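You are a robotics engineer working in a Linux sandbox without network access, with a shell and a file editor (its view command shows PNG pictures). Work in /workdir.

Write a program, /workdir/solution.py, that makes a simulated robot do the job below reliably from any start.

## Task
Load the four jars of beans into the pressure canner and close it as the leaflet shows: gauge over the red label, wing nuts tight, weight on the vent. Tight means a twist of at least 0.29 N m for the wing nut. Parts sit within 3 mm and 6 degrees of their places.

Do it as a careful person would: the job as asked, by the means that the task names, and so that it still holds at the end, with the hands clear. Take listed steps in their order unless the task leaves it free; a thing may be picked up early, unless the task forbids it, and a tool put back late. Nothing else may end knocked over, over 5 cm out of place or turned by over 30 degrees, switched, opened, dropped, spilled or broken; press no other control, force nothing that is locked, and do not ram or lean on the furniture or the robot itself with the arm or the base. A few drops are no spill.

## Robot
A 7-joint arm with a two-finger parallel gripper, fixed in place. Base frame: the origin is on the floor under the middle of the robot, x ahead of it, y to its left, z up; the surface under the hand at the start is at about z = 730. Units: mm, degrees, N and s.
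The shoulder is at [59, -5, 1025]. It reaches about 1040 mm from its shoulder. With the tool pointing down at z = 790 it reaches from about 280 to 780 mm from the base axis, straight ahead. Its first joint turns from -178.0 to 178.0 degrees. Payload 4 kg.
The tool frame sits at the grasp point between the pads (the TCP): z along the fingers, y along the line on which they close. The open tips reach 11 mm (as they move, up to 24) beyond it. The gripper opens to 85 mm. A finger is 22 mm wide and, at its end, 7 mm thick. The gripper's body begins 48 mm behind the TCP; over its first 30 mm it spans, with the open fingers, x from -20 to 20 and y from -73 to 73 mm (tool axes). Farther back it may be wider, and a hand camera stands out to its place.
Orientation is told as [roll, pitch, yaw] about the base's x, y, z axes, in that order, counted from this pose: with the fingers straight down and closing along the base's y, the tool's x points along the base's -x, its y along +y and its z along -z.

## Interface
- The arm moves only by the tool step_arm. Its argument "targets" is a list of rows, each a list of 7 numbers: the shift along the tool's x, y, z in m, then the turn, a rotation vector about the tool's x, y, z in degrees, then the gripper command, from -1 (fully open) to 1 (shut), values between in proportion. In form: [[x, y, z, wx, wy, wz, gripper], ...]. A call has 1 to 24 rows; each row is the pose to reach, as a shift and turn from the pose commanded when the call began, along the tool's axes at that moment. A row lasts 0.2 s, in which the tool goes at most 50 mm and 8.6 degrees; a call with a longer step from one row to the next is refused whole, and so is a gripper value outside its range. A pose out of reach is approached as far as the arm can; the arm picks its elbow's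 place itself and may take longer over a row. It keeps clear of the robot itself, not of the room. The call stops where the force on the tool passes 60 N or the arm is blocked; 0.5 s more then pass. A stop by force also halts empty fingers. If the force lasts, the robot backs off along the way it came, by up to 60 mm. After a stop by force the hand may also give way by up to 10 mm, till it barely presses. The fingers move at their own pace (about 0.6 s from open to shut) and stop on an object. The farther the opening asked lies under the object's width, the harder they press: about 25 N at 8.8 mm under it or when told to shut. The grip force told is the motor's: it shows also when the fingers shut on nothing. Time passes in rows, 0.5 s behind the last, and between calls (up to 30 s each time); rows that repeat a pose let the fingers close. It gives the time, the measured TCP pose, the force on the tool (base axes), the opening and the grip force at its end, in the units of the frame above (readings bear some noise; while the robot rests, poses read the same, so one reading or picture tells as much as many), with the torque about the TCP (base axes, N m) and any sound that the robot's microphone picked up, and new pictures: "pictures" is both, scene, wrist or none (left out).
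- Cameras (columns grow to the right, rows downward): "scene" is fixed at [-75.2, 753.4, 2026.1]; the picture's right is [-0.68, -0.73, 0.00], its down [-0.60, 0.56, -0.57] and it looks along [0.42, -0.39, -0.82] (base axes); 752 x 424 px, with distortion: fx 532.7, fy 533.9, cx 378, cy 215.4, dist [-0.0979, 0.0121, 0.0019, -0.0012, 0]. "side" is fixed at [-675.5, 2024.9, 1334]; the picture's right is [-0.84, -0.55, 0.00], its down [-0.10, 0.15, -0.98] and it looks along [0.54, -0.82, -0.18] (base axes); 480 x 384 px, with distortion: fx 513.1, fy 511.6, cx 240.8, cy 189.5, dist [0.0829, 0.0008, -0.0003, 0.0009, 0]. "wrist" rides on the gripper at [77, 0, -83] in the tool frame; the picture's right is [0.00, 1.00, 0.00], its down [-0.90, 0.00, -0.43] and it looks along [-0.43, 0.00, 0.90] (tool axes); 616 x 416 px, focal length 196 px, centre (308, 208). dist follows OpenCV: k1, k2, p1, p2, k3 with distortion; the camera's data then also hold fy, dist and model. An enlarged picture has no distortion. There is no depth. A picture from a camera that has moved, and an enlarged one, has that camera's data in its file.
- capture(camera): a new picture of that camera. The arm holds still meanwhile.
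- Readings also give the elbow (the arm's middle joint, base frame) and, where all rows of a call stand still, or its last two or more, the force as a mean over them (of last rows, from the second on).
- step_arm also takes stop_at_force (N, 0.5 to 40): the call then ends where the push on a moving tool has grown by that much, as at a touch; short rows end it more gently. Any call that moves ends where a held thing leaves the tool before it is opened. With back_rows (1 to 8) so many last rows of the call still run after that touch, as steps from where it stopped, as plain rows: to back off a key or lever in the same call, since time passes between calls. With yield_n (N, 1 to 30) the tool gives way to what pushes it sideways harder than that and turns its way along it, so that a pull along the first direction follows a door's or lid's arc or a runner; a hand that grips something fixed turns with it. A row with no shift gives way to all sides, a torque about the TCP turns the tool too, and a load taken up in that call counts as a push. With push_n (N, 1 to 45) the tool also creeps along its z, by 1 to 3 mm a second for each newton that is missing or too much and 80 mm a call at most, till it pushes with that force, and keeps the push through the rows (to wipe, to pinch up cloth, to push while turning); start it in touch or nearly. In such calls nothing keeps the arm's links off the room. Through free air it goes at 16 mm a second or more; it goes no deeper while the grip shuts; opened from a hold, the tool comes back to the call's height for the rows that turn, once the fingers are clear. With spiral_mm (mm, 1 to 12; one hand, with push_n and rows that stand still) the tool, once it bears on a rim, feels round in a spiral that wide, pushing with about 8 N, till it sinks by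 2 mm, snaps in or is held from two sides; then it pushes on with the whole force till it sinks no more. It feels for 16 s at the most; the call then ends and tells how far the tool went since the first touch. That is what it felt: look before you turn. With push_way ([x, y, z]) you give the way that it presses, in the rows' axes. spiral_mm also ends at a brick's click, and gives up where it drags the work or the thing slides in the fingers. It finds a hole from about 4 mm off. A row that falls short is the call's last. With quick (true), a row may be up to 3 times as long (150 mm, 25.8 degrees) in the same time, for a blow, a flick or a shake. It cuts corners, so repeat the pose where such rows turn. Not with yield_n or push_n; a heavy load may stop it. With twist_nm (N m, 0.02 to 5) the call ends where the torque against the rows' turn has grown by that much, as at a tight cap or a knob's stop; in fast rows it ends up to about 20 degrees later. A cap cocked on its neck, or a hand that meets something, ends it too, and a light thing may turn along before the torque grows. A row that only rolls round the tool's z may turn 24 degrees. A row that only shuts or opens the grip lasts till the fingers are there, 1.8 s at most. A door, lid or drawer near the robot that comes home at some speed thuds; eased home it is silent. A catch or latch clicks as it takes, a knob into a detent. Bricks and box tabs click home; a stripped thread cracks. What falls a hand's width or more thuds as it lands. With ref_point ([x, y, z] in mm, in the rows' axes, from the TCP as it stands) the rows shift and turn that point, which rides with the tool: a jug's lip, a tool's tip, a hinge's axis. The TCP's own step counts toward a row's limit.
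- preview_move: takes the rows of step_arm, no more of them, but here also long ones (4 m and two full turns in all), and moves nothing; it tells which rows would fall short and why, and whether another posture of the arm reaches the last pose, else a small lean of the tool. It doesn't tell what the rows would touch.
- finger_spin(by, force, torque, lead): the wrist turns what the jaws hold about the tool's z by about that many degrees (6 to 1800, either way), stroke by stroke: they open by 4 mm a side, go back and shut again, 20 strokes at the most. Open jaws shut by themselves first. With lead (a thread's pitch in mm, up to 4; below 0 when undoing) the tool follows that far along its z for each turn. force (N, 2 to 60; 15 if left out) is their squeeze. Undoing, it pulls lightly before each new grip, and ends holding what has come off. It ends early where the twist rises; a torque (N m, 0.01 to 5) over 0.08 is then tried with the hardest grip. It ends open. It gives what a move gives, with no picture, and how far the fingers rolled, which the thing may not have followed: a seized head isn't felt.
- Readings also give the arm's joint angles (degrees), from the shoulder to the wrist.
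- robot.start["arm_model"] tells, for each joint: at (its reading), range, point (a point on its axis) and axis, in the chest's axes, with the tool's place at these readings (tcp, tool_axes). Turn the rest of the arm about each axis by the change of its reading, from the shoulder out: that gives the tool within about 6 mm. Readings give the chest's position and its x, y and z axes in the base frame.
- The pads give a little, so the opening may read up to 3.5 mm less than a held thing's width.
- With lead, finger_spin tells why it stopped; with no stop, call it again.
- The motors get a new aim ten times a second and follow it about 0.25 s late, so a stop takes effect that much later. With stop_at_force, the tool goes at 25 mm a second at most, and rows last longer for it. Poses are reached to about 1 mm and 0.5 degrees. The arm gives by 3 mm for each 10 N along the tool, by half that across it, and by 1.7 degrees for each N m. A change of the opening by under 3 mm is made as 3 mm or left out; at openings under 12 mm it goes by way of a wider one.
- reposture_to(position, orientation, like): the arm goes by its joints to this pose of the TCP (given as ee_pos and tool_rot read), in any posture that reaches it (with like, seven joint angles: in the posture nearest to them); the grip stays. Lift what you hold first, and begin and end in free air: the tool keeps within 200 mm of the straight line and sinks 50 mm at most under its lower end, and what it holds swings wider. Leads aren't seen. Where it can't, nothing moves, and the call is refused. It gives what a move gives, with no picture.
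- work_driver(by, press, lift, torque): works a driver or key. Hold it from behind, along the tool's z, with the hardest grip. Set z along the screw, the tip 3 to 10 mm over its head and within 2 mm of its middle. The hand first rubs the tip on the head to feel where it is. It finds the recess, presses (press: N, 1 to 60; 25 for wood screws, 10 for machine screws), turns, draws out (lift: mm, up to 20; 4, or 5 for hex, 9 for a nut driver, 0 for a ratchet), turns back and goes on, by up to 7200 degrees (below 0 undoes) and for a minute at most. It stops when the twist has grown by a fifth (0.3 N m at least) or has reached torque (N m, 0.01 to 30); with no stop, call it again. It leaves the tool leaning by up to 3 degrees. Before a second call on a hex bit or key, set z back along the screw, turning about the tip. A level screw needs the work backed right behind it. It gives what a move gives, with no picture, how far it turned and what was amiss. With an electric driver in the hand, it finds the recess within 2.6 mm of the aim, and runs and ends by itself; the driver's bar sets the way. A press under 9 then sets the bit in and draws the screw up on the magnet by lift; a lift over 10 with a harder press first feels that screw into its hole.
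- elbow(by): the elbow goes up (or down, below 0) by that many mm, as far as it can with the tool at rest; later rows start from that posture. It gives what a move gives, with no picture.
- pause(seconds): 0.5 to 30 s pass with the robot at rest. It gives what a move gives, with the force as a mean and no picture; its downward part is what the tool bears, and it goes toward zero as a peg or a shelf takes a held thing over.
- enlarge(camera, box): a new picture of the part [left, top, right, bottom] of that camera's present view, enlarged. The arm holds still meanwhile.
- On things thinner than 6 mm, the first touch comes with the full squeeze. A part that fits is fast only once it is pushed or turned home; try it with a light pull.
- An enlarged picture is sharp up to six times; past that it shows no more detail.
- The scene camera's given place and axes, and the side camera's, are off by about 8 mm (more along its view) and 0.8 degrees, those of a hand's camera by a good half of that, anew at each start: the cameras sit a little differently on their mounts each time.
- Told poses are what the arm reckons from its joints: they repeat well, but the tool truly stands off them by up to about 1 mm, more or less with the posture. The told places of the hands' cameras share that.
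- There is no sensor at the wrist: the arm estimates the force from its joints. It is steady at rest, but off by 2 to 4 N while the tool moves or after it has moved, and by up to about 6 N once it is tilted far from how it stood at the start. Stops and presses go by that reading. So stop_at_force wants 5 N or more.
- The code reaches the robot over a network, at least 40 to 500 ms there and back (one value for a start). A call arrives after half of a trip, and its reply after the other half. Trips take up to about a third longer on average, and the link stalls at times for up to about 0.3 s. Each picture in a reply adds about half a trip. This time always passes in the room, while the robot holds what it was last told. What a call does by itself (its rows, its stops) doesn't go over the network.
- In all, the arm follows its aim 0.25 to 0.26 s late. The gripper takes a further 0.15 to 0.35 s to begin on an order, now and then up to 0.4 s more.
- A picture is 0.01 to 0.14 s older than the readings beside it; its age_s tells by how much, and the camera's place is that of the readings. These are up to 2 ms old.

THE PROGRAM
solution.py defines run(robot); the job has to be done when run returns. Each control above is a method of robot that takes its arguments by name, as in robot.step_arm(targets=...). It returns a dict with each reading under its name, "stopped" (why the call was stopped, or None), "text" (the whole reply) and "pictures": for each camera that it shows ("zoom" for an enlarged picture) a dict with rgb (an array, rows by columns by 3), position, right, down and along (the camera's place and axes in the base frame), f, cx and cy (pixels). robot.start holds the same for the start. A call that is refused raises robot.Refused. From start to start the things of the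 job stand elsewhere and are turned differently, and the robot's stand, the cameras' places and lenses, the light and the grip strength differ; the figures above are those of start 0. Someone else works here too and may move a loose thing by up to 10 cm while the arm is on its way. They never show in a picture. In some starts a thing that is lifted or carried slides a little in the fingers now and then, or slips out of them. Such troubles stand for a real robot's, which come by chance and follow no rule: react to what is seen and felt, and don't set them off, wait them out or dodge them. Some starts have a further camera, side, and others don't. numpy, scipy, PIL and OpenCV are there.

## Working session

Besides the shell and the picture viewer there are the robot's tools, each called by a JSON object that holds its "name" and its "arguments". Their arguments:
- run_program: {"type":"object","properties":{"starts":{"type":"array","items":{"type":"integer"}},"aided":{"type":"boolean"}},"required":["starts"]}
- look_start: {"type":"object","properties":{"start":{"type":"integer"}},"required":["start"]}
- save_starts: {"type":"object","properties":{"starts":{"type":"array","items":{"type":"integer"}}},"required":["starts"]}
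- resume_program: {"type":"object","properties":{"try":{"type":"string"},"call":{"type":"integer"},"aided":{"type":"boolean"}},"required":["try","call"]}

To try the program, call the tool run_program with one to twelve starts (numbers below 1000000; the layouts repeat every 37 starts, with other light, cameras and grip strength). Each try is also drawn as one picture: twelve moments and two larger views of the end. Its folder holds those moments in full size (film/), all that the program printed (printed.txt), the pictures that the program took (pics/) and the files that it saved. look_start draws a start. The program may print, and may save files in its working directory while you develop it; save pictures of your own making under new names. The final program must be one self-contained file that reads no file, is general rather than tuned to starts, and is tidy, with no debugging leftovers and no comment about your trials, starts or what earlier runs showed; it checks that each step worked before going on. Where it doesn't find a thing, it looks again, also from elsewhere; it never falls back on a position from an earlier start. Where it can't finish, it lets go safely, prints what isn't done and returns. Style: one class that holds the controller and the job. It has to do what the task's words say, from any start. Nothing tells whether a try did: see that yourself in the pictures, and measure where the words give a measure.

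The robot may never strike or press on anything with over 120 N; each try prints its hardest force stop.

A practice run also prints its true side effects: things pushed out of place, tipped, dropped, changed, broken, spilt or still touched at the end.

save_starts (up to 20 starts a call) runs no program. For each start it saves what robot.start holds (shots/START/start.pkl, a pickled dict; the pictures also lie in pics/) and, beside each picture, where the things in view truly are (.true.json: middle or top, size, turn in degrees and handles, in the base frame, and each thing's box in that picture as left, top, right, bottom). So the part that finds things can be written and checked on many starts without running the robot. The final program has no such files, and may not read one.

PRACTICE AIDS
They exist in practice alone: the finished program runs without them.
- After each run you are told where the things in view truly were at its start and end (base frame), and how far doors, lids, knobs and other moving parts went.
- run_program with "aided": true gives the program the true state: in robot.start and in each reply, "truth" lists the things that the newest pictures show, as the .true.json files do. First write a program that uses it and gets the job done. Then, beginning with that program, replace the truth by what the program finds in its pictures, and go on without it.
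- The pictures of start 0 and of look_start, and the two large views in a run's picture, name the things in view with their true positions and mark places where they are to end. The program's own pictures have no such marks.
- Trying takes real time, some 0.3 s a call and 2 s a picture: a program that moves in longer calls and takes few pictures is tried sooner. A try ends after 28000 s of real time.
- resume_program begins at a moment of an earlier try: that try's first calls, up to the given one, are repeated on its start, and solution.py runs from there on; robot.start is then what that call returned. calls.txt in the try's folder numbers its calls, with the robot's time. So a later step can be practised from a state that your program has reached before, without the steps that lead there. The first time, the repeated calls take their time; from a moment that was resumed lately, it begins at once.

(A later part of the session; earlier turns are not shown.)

```bash
cd /workdir && ls && cat mk.sh && cat src/a_head.py src/b_models.py src/b2_things.py
```

```text
base.py
exp.py
fit.py
mk.sh
mont.py
pics
runs
shots
solution.py
src
start0
tmp
cd /workdir; cat src/a_head.py src/b_models.py src/b2_things.py src/c_arm.py src/d_sight.py src/e_job.py src/${1:-dev_run}.py > solution.py; python3 -c "import solution" && wc -l solution.py
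"""Load four jars into the pressure canner and close it as the leaflet shows.

Poses are 4x4 matrices in mm. A thing's frame sits at the middle of its underside. The hand's
frame sits at the TCP, with z back along the fingers and x toward the hand camera.
"""
import itertools
from types import SimpleNamespace

import cv2
import numpy as np
from scipy.optimize import least_squares
from scipy.spatial.transform import Rotation

UP = np.array([0., 0., 1.])
EYE = np.eye(4)
UPPER_ARM, FOREARM, HAND_LENGTH = 420.8, 314.4, 309.5
MAX_REACH, MAX_BEND, MAX_TWIST = 726., 112., 155.
TABLE_HEIGHT = 730.


def wrap(angle, period=360.):
    return (angle + period / 2) % period - period / 2


def toward(angle):
    """Level unit vectors at these bearings."""
    angle = np.radians(angle)
    return np.stack([np.cos(angle), np.sin(angle), np.zeros_like(angle)], -1)


def bearing(vector):
    return np.degrees(np.arctan2(vector[..., 1], vector[..., 0]))


def pose(at=(0, 0, 0), yaw=0., lean=(0, 0, 0)):
    """A pose turned about the vertical by yaw and then by the rotation vector lean."""
    frame = np.eye(4)
    frame[:3, :3] = (cv2.Rodrigues(np.radians(np.array(lean, float)))[0]
                     @ cv2.Rodrigues(np.radians(yaw) * UP)[0])
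    frame[:3, 3] = at
    return frame


def split(frame):
    """The inverse of pose: place, yaw and lean."""
    axis = np.cross(UP, frame[:3, 2])
    size = np.linalg.norm(axis)
    lean = axis / max(size, 1e-9) * np.degrees(np.arctan2(size, frame[2, 2]))
    return frame[:3, 3].copy(), bearing((pose(lean=-lean) @ frame)[:3, 0]), lean


def gap(first, second):
    """The shift and the rotation vector from one pose to another, along the first one's axes."""
    step = np.linalg.inv(first) @ second
    return step[:3, 3], Rotation.from_matrix(step[:3, :3]).as_rotvec(degrees=True)


def alike(first, second, shift, turn):
    return bool(np.all(np.linalg.norm(gap(first, second), axis=1) <= [shift, turn]))


def raised(frame, height):
    return pose(height * UP) @ frame


def apply(frame, points):
    return np.asarray(points) @ frame[:3, :3].T + frame[:3, 3]


def apart(first, second):
    """The level distance between two poses."""
    return np.hypot(*(first[:2, 3] - second[:2, 3]))


def solid(bottom, top, radius=0., out=0., at=0., length=0., width=0., wall=np.inf):
    """An upright prism, out from the axis at the bearing at: a box with round corners, or a tube."""
    return SimpleNamespace(frame=pose(out * toward(at), at), bottom=bottom, top=top, radius=radius,
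                           half=np.array([length, width]) / 2, wall=wall)


def clearance(solids, points, from_above=False):
    """How far points lie outside of all these solids; from above, what they overhang counts as inside."""
    least = np.inf
    for part in solids:
        local = (points - part.frame[:3, 3]) @ part.frame[:3, :3]
        beside = np.abs(local[..., :2]) - part.half
        beside = (np.linalg.norm(np.maximum(beside, 0), axis=-1)
                  + np.minimum(beside.max(-1), 0) - part.radius)
        sides = [beside, -beside - part.wall, local[..., 2] - part.top, part.bottom - local[..., 2]]
        least = np.minimum(least, np.max(sides[:3] if from_above else sides, axis=0))
    return least


def ring(radius, height, count, middle=(0, 0, 0)):
    """Edge points of a level circle. Each row holds a place and the level normal there."""
    normals = toward((np.arange(count) + .5) * 360 / count)
    return np.hstack([middle + radius * normals + height * UP, normals])


def outline(part, height, spacing):
    """Edge points around a solid."""
    edges = []
    if part.radius:
        edges.append(ring(part.radius, height, max(8, int(2 * np.pi * part.radius / spacing))))
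        edges[0][:, :2] += np.sign(edges[0][:, 3:5]) * part.half
    for side in range(4):
        normal, along = toward(90. * side), toward(90. * side + 90)
        depth, span = np.roll(part.half, side)
        count = int(2 * span / spacing)
        edges += [np.r_[(depth + part.radius) * normal + span * ((2 * index + 1) / count - 1) * along
                        + height * UP, normal] for index in range(count)]
    edges = np.vstack(edges)
    return np.hstack([apply(part.frame, edges[:, :3]), edges[:, 3:] @ part.frame[:3, :3].T])


def hand_blocks(opening):
    """Point lattices that fill the parts of the hand. The first seven show in its own camera."""
    half = opening / 2
    tip = -finger_tip(opening)
    knuckle = max(half + 31, 64)
    finger = [((-11, 11, half, half + 7.5, tip), (-11, 11, half, half + 13, tip + 36)),
              ((-12, 12, half, half + 10, tip + 33), (-14, 14, half, half + 31, tip + 48)),
              ((-14, 14, half, half + 31, tip + 48), (-20, 20, 5, knuckle, 62))]
    blocks = [np.multiply(block, [1, 1, side, side, 1]) for block in finger for side in (1, -1)]
    blocks += [((-25, 25, -35, 35, 50), (-38, 38, -45, 45, 85)),
               ((-20, 20, -64, 64, 62), (-38, 38, -38, 38, 95)),
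               ((-45, 45, -45, 45, 95), (-45, 45, -45, 45, 210)),
               ((58, 104, -22, 22, 78), (58, 104, -22, 22, 106)),
               ((-65, 45, -35, 35, 120), (-65, 85, -35, 35, 150))]
    lattices = []
    for low, high in blocks:
        lattices.append(np.array([(x, y, z) for back, front, left, right, z in np.linspace(low, high, 4)
                                  for x in np.linspace(back, front, 3) for y in np.linspace(left, right, 4)]))
    return lattices


def finger_tip(opening):
    """How far the finger tips reach beyond the TCP."""
    return np.sqrt(57.15 ** 2 - (opening / 2 - 4.9) ** 2) - 32


def edge_tensor(shades):
    """Per pixel: the colour gradient at twice its angle (two parts) and its energy."""
    across, down = (cv2.Sobel(shades, cv2.CV_32F, dx, 1 - dx, scale=1 / 8) for dx in (1, 0))
    return np.dstack([(across ** 2 - down ** 2).sum(2), (2 * across * down).sum(2),
                      (across ** 2 + down ** 2).sum(2)])


def sample(image, pixels, way=cv2.INTER_LINEAR):
    """An image's values at a table of pixel places."""
    return cv2.remap(image, pixels.astype(np.float32), None, way, borderMode=cv2.BORDER_REPLICATE)


STUDS = (0., 120., 240.)
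STUD_CIRCLE = 133.
VENT = 62.3
EVERY_WAY = tuple(range(0, 360, 15))


def model(solids, edges, **facts):
    """A kind of thing.

    solids, edges: its shape. circles: (radius, height) of the round edges by which it is spotted,
    in steps of cell mm. turns: the turn after which it looks the same, 0 if it is round.
    middle, extent: the height and radius of the space that a close picture of it shows.
    face, tint: points on top, and the range of the log ratios red/green and green/blue there.
    count: how many there are. width: its width between the pads.
    grip: the height at which the pads bear, and how far the TCP is behind that place.
    grip_yaws: the ways that the hand may face. seat_turns: the step between its fitting turns.
    guide: how far over its seat it meets what guides it there.
    """
    edges = np.vstack(edges)
    bare = clearance(solids, edges[:, :3] + .8 * (edges[:, 3:] + UP)) > 0
    facts = {"tint": ((-.15, -.15), (.15, .15)), "count": 1, "grip_yaws": EVERY_WAY, "seat_turns": 15, **facts}
    return SimpleNamespace(solids=solids, edges=edges[bare], top=max(part.top for part in solids), **facts)


def pot_model():
    """The first stud lies along x, the red label opposite it."""
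    lugs = [solid(130, 143.6, out=129, at=at, length=34.5, width=26.2) for at in STUDS]
    studs = [solid(143, 167, 4, STUD_CIRCLE, at) for at in STUDS]
    handles = [solid(100, 113, out=124, at=at, length=28, width=56) for at in (90, 270)]
    edges = [ring(112, 144, 100), ring(104, 144, 100)]
    edges += [outline(lug, lug.top, 3) for lug in lugs] + [outline(handle, handle.top, 4) for handle in handles]
    return model([solid(0, 144, 112, wall=8), *lugs, *studs, *handles], edges, circles=[(112, 144), (104, 144)],
                 cell=3., turns=360, middle=140, extent=175, face=ring(108, 144, 40))


def lid_model():
    """The vent lies along x, the gauge opposite it."""
    bar = solid(52, 64.3, length=18, width=96)
    bosses = [solid(6, 14.3, 13.7, STUD_CIRCLE, at) for at in STUDS]
    necks = [solid(6, 14, out=120, at=at, length=24, width=23) for at in STUDS]
    fittings = [solid(14, 26, 70), solid(20, 52, 5, VENT), solid(33, 77, out=68, at=180, length=24, width=44)]
    edges = [ring(111.5, 14, 90), ring(100, 14.4, 48), outline(bar, bar.top, 4)]
    edges += [outline(boss, boss.top, 4) for boss in bosses]
    edges += [ring(4.5, 14.5, 16, boss.frame[:3, 3]) for boss in bosses]
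    return model([solid(0, 14, 111.5), bar, *bosses, *necks, *fittings], edges, circles=[(111.5, 14), (100, 14.4)],
                 cell=3., turns=360, middle=20, extent=175, face=ring(106, 14, 40),
                 width=19.6, grip=(58, 5), grip_yaws=(90, 270), seat_turns=360, guide=23)


def rack_model():
    """One of its four rings lies along x."""
    dots = [apply(pose(yaw=45.), [14 * x, 14 * y, 0]) for x in range(-6, 7) for y in range(-6, 7)]
    edges = [ring(100.2, 7, 120)] + [ring(2.8, 7, 4, dot) for dot in dots if 20 < np.hypot(*dot[:2]) < 88]
    return model([solid(0, 7, 100), solid(0, 100, 4), solid(100, 122, 11)], edges, circles=[(100, 7)],
                 cell=3., turns=90, middle=20, extent=130, face=ring(95, 7, 40),
                 width=21.6, grip=(111, 7), seat_turns=90, guide=138)


def jar_model():
    return model([solid(0, 86, 29), solid(86, 100.5, 27.5)], [ring(27.5, 100.5, 48), ring(21.3, 100.5, 16)],
                 circles=[(27.5, 100.5)], cell=1.5, turns=0, middle=95, extent=55, face=ring(14, 100, 20),
                 tint=((0, .42), (.32, .9)), count=4, width=57.2, grip=(88, 8), guide=31)


def nut_model():
    """Its wings lie along x."""
    wings = [solid(6, 22, out=16, at=at, length=16, width=7) for at in (0, 180)]
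    edges = [ring(11.7, 17.4, 32), ring(4.15, 18, 20), ring(11.7, 0, 24)]
    edges += [outline(wing, wing.top, 2) for wing in wings]
    return model([solid(0, 17.4, 11.7), *wings], edges, circles=[(11.7, 17), (4.15, 18)],
                 cell=1.2, turns=180, middle=15, extent=45, face=ring(8, 18, 20),
                 count=3, width=24., grip=(13, 18), grip_yaws=(0, 180), guide=6)


def weight_model():
    return model([solid(0, 25.2, 15.85), solid(25, 38.4, 10.9)],
                 [ring(15.85, 25.2, 36), ring(10.9, 38.4, 36), ring(15.9, 0, 24)], circles=[(16, 24), (11, 38)],
                 cell=1.2, turns=0, middle=25, extent=45, face=ring(6, 40, 20),
                 tint=((.25, -.2), (1.6, .25)), width=31.2, grip=(17, 16), guide=17)


MODELS = dict(pot=pot_model(), lid=lid_model(), rack=rack_model(), jar=jar_model(), nut=nut_model(),
              weight=weight_model())
LABEL = np.array([112.5 * toward(at) + height * UP for at in np.arange(166., 195, 4) for height in (55, 70, 85)])
FAINT_EDGE = 1e-3
SURE = .5
ON_TABLE = (30., 30., 0., 0., 0., 10.)
```

```bash
cd /workdir && cat src/c_arm.py src/d_sight.py
```

```text
class Canner:
    """The arm's controller, its sight and the job."""

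    def __init__(self, robot):
        self.robot = robot
        self.reading = {}
        self.things = []
        self.held, self.grasp = None, EYE
        self.note(robot.start)
        self.opening = self.reading["width"]
        chest = np.array(self.reading["chest position"])
        self.shoulder = chest + np.array([*robot.start["arm_model"]["point"][0][:2], 0.])
        self.mount = np.linalg.inv(self.hand) @ self.told_camera(robot.start["pictures"]["wrist"])
        self.mount_error = EYE
        self.table = TABLE_HEIGHT
        self.white = self.wood = np.zeros(2)

    # ------------------------------------------------------------------ arm

    def note(self, reply):
        """Keep the readings of a reply; tell whether the call ran to its end."""
        self.reading.update(reply)
        self.hand = pose(self.reading["ee_pos"], 180.)
        self.hand[:3, :3] = Rotation.from_euler(
            "xyz", self.reading["tool_rot"], degrees=True).as_matrix() @ self.hand[:3, :3]
        if self.held:
            self.held.frame = self.hand @ np.linalg.inv(self.grasp)
        return not reply["stopped"]

    def azimuth(self, frame):
        return bearing(frame[..., :3, 3] - self.shoulder)

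    def posture(self, hand):
        """Reach, wrist bend and wrist twist of the arm at these hand poses, with the elbow up."""
        wrist = hand[..., :3, 3] + HAND_LENGTH * hand[..., :3, 2] - self.shoulder
        reach = np.linalg.norm(wrist, axis=-1)
        fold = (FOREARM ** 2 + reach ** 2 - UPPER_ARM ** 2) / (2 * FOREARM * reach)
        slope = (np.arcsin(wrist[..., 2] / reach) - np.arccos(np.clip(fold, -1, 1)))[..., None]
        forearm = toward(bearing(wrist)) * np.cos(slope) + UP * np.sin(slope)
        forearm = np.einsum("...i,...ij->...j", forearm, hand[..., :3, :3])
        return reach, np.degrees(np.arccos(np.clip(-forearm[..., 2], -1, 1))), -bearing(forearm)

    def within_reach(self, hand, point):
        """This hand pose, leant toward the robot about a point as far as the arm needs it."""
        axis = toward(bearing(point - self.shoulder) - 90)
        for angle in np.arange(0, 60, .5):
            leant = pose(point, lean=angle * axis) @ pose(-point) @ hand
            reach, bend, _ = self.posture(leant)
            if reach <= MAX_REACH and bend <= MAX_BEND:
                break
        return leant

    def follow(self, path, **guard):
        """Run through these hand poses; tell whether nothing stopped the arm."""
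        grip = float(np.clip(1 - 2 * self.opening / 85, -1, 1))
        for first in range(0, len(path), 22):
            rows = []
            for hand in path[first:first + 22]:
                shift, turn = gap(self.hand, hand)
                rows.append([*map(float, np.r_[shift / 1000, turn] * [1, -1, -1, 1, -1, -1]), grip])
            if not self.note(self.robot.step_arm(targets=rows, pictures="none", **guard)):
                return False
        return True

    def pivot(self):
        """The frame that is kept on course, as the hand sees it: that of a held thing, else its own."""
        return np.linalg.inv(self.grasp) if self.held else EYE

    def move(self, goal, stride=45., **guard):
        """Glide to a hand pose; tell whether nothing stopped the arm."""
        ends, pivot = [self.hand, goal], self.pivot()
        (start, yaw, lean), (end, end_yaw, end_lean) = (split(hand @ pivot) for hand in ends)
        sides = [self.azimuth(hand) + wrap(split(hand)[1] - self.azimuth(hand)) for hand in ends]
        turn = sides[1] - sides[0] + wrap(end_yaw - yaw - sides[1] + sides[0])
        first, last = (np.array([np.hypot(*p[:2]), bearing(p), p[2]])
                       for p in (start - self.shoulder, end - self.shoulder))
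        count = 1
        while True:
            path = []
            for part in np.arange(1, count + 1) / count:
                part -= .1 * np.sin(2 * np.pi * part)
                radius, azimuth, height = first + part * (last - first)
                point = self.shoulder + radius * toward(azimuth) + height * UP
                frame = pose(point, yaw + part * turn, lean + part * (end_lean - lean))
                path.append(self.within_reach(frame @ np.linalg.inv(pivot), point))
            steps = np.linalg.norm([gap(*pair) for pair in zip([self.hand] + path, path)], axis=2)
            haste = max((steps / [stride, 7.5]).max(), abs(turn) / 7.5 / count)
            if haste <= 1 or count > 100:
                return self.follow(path, **guard)
            count = int(count * haste) + 1

    def headroom(self):
        """The height at which the pivot passes over everything on the table."""
        tops = [thing.frame[2, 3] + MODELS[thing.kind].top for thing in self.things if thing is not self.held]
        return max([self.table + MODELS["pot"].top, *tops]) + 45

    def travel(self, goal):
        """Go to a hand pose by a way that passes over everything on the table."""
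        ends, pivot = [self.hand, goal], self.pivot()
        way = []
        if apart(self.hand @ pivot, goal @ pivot) > 15 or np.linalg.norm(gap(*ends)[1]) > 12:
            tops = [raised(hand, max(0., self.headroom() - (hand @ pivot)[2, 3])) for hand in ends]
            inner = []
            for hand in tops:
                radius = np.hypot(*((hand @ pivot)[:2, 3] - self.shoulder[:2]))
                shift = (np.clip(radius, 400, 520) - radius) * toward(self.azimuth(hand @ pivot))
                inner.append(pose(shift) @ hand)
            swing = np.linalg.norm(gap(*tops)[1]) > 40
            way = [tops[0], *(inner if swing else []), tops[1]]
        for hand in way + [goal]:
            if hand is not goal and any(alike(hand, other, 8, 3) for other in (self.hand, goal)):
                continue
            if not self.move(hand):
                raise RuntimeError("the arm was stopped on its way: " + self.reading["stopped"])

    def set_opening(self, width):
        """Drive the fingers to this opening and give the opening that they reach."""
        self.opening = width
        grip = float(np.clip(1 - 2 * width / 85, -1, 1))
        self.note(self.robot.step_arm(targets=[[0, 0, 0, 0, 0, 0, grip]] * 2, pictures="none"))
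        return self.reading["width"]

    def straighten(self, hand):
        """Go to a hand pose in free air, with the elbow brought straight up."""
        reach, bend, twist = self.posture(hand)
        like = [float(angle) for angle in (self.azimuth(hand), 15, 0, 85, 0, bend, twist)]
        turn = Rotation.from_matrix((hand @ pose(yaw=180.))[:3, :3]).as_euler("xyz", degrees=True)
        try:
            self.note(self.robot.reposture_to(
                position=hand[:3, 3].tolist(), orientation=turn.tolist(), like=like))
        except self.robot.Refused:
            self.travel(hand)

    # --------------------------------------------------------------- camera

    @staticmethod
    def told_camera(picture):
        camera = pose(picture["position"])
        axes = np.array([picture[axis] for axis in ("right", "down", "along")]).T
        camera[:3, :3] = Rotation.from_matrix(axes).as_matrix()
        return camera

    def snap(self, point=None, radius=None):
        """A picture of the hand camera: all that it sees, or enlarged around a point."""
        if point is None:
            picture = self.robot.capture(camera="wrist")["pictures"]["wrist"]
        else:
            whole = self.robot.start["pictures"]["wrist"]
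            size = np.array(whole["rgb"].shape[1::-1])
            seen = apply(np.linalg.inv(self.hand @ self.mount @ self.mount_error), point)
            depth = max(seen[2], 1.)
            half = size / 2 * np.clip(2 * whole["f"] * radius / depth / size[1], 1 / 6, .98)
            middle = np.clip([whole["cx"], whole["cy"]] + whole["f"] * seen[:2] / depth, half, size - half)
            box = [int(round(edge)) for edge in (*(middle - half), *(middle + half))]
            picture = self.robot.enlarge(camera="wrist", box=box)["pictures"]["zoom"]
        return self.make_view(picture, self.reading["width"])

    def make_view(self, picture, opening):
        camera = self.told_camera(picture)
        shades = cv2.GaussianBlur(np.log(picture["rgb"].astype(np.float32) + 25), (0, 0), .8)
        view = SimpleNamespace(rgb=picture["rgb"], shades=shades, tensor=edge_tensor(shades), camera=camera,
                               focal=picture["f"], centre=np.array([picture["cx"], picture["cy"]]) - .5,
                               hand=camera @ np.linalg.inv(self.mount), clear=np.zeros(shades.shape[:2], np.uint8))
        view.clear[3:-3, 3:-3] = 1
        for block in hand_blocks(opening)[:7]:
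            corners = self.project(view, apply(view.hand, block)).astype(np.int32)
            cv2.fillConvexPoly(view.clear, cv2.convexHull(corners), 0)
        return view

    def viewpoint(self, point, distance, side, slant, lift=0.):
        """The hand pose that shows a point from this distance, lift degrees over the picture's middle.

        The camera stands at the bearing side from the point, counted from straight away from the
        robot, and its line of sight to the point slants from the vertical.
        """
        sight = apply(self.mount, distance * np.array([0, -np.sin(np.radians(lift)), np.cos(np.radians(lift))]))
        own_slant = np.degrees(np.arctan2(*(self.mount[[0, 2], 3] - sight[[0, 2]])))
        hand = (pose(point, bearing(point - self.shoulder) + side)
                @ pose(lean=(0, slant - own_slant, 0)) @ pose(-sight))
        return self.within_reach(hand, point)

    # ---------------------------------------------------------------- sight

    def project(self, view, points, mount_error=None):
        camera = view.camera @ (self.mount_error if mount_error is None else mount_error)
        seen = (points - camera[:3, 3]) @ camera[:3, :3]
        return view.centre + view.focal * seen[..., :2] / np.maximum(seen[..., 2:], 1.)

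    @staticmethod
    def scale(view, kind, frame):
        """Pixels for each mm at a thing."""
        return view.focal / max(apply(np.linalg.inv(view.camera) @ frame, MODELS[kind].middle * UP)[2], 30.)

    def profiles(self, view, edges, frame, reach):
        """The picture along the normals of model edges, up to reach pixels to either side."""
        pixels = self.project(view, apply(frame, edges[:, :3]))
        along = self.project(view, apply(frame, edges[:, :3] + .1 * np.cross(UP, edges[:, 3:]))) - pixels
        normals = along[:, ::-1] * [1, -1] / (np.linalg.norm(along, axis=1)[:, None] + 1e-9)
        offsets = np.linspace(-reach, reach, 2 * int(np.clip(2 * reach, 3, 16)) + 1)
        tensor = sample(view.tensor, pixels[:, None] + offsets[:, None] * normals[:, None], cv2.INTER_CUBIC)
        across, down = normals.T[..., None]
        aligned = tensor[..., 0] * (across ** 2 - down ** 2) + tensor[..., 1] * 2 * across * down
        clear = sample(view.clear, pixels[None], cv2.INTER_NEAREST)[0] > 0
        agreement = aligned.mean(1) / (np.abs(tensor[..., 2]).mean(1) + FAINT_EDGE * min(1, 1.5 / reach))
        return SimpleNamespace(pixels=pixels, normals=normals, offsets=offsets, clear=clear,
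                               strength=np.sqrt(np.maximum(aligned, 0)), agreement=agreement * clear)

    def visible(self, kind, view, frame):
        """The model's edges that neither the thing itself nor a thing of another kind hides."""
        edges = MODELS[kind].edges
        places = apply(frame, edges[:, :3])
        rays = view.camera[:3, 3] - places
        rays /= np.linalg.norm(rays, axis=1)[:, None]
        points = places[:, None] + np.r_[2:12:2, 12:170:6][:, None] * rays[:, None]
        screens = [(kind, frame)] + [
            (thing.kind, thing.frame) for thing in self.things
            if thing.kind != kind and apart(thing.frame, frame) < MODELS[kind].extent + MODELS[thing.kind].extent]
        shown = np.ones(len(edges), bool)
        for other, place in screens:
            shown[shown] = clearance(MODELS[other].solids, apply(np.linalg.inv(place), points[shown])).min(1) > -.2
        return edges[shown]

    def match(self, view, edges, frame, reach):
        """For model edges with a picture edge nearby: their places, that edge's pixels and its normals."""
        seen = self.profiles(view, edges, frame, reach + 1)
        before, here, after = seen.strength[:, :-2], seen.strength[:, 1:-1], seen.strength[:, 2:]
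        offsets = seen.offsets[1:-1]
        peaks = np.sqrt(here) * (here >= before) * (here > after) * (here ** 2 > FAINT_EDGE / 2)
        best = np.arange(len(edges)), np.argmax(peaks * np.exp(-.5 * (offsets / reach) ** 2), axis=1)
        found = seen.clear & (peaks[best] > 0)
        between = (before - after)[best] / np.minimum((before - 2 * here + after)[best], -1e-9) / 2
        shifts = offsets[best[1]] + between * (offsets[1] - offsets[0])
        return edges[found, :3], (seen.pixels + shifts[:, None] * seen.normals)[found], seen.normals[found]

    def fit(self, kind, views, frame, slack=ON_TABLE, pivot=None, mount_slack=(0.,) * 6, spread=4.):
        """Lay a model's edges on those in the pictures, starting within spread mm of them.

        slack tells how far the thing may shift and turn along the pivot's axes, and mount_slack
        the same for the camera on its mount.
        """
        slack = np.r_[slack, mount_slack]
        free, prior = np.eye(12)[slack > 0], np.diag(slack[slack > 0] ** -2.)
        pivot = frame if pivot is None else pivot
        within, mount_error = np.linalg.inv(pivot) @ frame, self.mount_error

        def moved(change):
            change = change @ free
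            return (pivot @ pose(change[:3], lean=change[3:6]) @ within,
                    mount_error @ pose(change[6:9], lean=change[9:]))

        def misses(change):
            thing, camera = moved(change)
            return np.concatenate([
                ((self.project(view, apply(thing, points), camera) - pixels) * normals).sum(1) * 3 / reach
                for view, reach, (points, pixels, normals) in zip(views, reaches, matches)])

        change = np.zeros(len(free))
        shown = [self.visible(kind, view, frame) for view in views]
        if min(map(len, shown)) < 8:
            return frame
        for width in np.geomspace(spread, .4, 7):
            reaches = [max(1.5, width * self.scale(view, kind, frame)) for view in views]
            matches = [self.match(view, edges, frame, reach) for view, edges, reach in zip(views, shown, reaches)]
            miss = misses(change)
            slopes = np.array([misses(change + .01 * axis) - miss for axis in np.eye(len(free))]).T / .01
            step = np.zeros(len(free))
            for _ in range(6):
                weighed = slopes.T / (1 + (miss + slopes @ step) ** 2) * min(1, 40 * len(views) / (len(miss) + 1))
                step = -np.linalg.solve(weighed @ slopes + prior, weighed @ miss + prior @ change)
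            change = change + step
            frame, self.mount_error = moved(change)
        return frame

    def support(self, kind, view, frame):
        """How well a picture bears out a thing at this pose, from 0 to 1."""
        reach = max(1.5, .5 * self.scale(view, kind, frame))
        edges = self.visible(kind, view, frame)
        if len(edges) < 8:
            return 0.
        seen = self.profiles(view, edges, frame, reach)
        return seen.agreement.sum() / max(seen.clear.sum(), .25 * len(MODELS[kind].edges))

    def spots(self, kind, view, frame, span, count):
        """The poses, up to span from this one, where the picture best shows the model's circles."""
        shape = MODELS[kind]
        cell = max(shape.cell, .7 / self.scale(view, kind, frame))
        steps = np.arange(-(span + shape.circles[0][0]) // cell - 3, (span + shape.circles[0][0]) // cell + 5) * cell
        x, y = np.meshgrid(steps, steps)
        blurred = cv2.GaussianBlur(view.shades, (0, 0), max(.3, .5 * cell * self.scale(view, kind, frame)))
        score = 0
        for radius, height in shape.circles:
            pixels = self.project(view, apply(frame, np.dstack([x, y, np.full_like(x, height)])))
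            tensor = edge_tensor(sample(blurred, pixels))
            weight = sample(view.clear, pixels, cv2.INTER_NEAREST) / (tensor[..., 2] + FAINT_EDGE)
            near = np.arange(-(radius // cell) - 2, radius // cell + 3)
            near = near + 1j * near[:, None]
            band = np.exp(-.5 * ((np.abs(near) - radius / cell) / .6) ** 2)
            kernel = band / band.sum() * np.exp(2j * np.angle(near))
            for index, part in enumerate((kernel.real, kernel.imag)):
                score = score + cv2.filter2D(tensor[..., index] * weight, -1, part, borderType=cv2.BORDER_CONSTANT)
        score[np.hypot(x, y) > span] = 0
        found = []
        for _ in range(count):
            best = np.unravel_index(score.argmax(), score.shape)
            if score[best] > .15 * len(shape.circles):
                found.append(frame @ pose((x[best], y[best], 0)))
            score[np.hypot(x - x[best], y - y[best]) < shape.circles[0][0] / 2] = 0
        return found

    def best_turn(self, kind, view, frame):
        """The pose turned about its axis so that the model's edges agree best with the picture."""
        shape = MODELS[kind]
        reach = max(1.5, (1.5 if kind == "rack" else shape.cell) * self.scale(view, kind, frame))
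        step = 5 if kind == "nut" else 1.5
        turns = [frame @ pose(yaw=yaw) for yaw in np.arange(-shape.turns / 2, shape.turns / 2 + 1, step)]
        return max(turns, key=lambda turn: self.profiles(view, shape.edges, turn, reach).agreement.sum())

    def sightings(self, kind, view, frame, span, count=3, depth=0.):
        """Likely poses of a thing within span mm of this one and depth mm of its level, the best first."""
        found = []
        for height in np.arange(-depth, depth + 1, 7):
            for spot in self.spots(kind, view, raised(frame, height), span, count):
                spot = self.fit(kind, [view], self.best_turn(kind, view, spot), (30, 30, depth, 0, 0, 10),
                                spread=1.5 * MODELS[kind].cell)
                found.append((self.support(kind, view, spot), spot))
        return sorted(found, key=lambda sighting: -sighting[0])

    def tints(self, view, points):
        """The log ratios red/green and green/blue at those of the points that are in view."""
        pixels = self.project(view, points)[None]
        rgb = np.log(sample(view.rgb, pixels)[0] + 5.)[sample(view.clear, pixels, cv2.INTER_NEAREST)[0] > 0]
        return rgb[:, :2] - rgb[:, 1:] - self.white

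    def share(self, view, points, low, high):
        """The share of these points that show a tint in this range."""
        tints = self.tints(view, points)
        return ((tints > low) & (tints < high)).all(1).sum() / max(len(tints), len(points) / 3)

    def looks_right(self, kind, view, frame):
        """Whether what is seen there has the thing's colour and stands on the table."""
        shape = MODELS[kind]
        around = apply(frame, ring(.8 * shape.extent, 0, 24)[:, :3])
        return (self.share(view, apply(frame, shape.face[:, :3]), *shape.tint) > .5
                and self.share(view, around, self.wood - .2, self.wood + .2) > .2)
```

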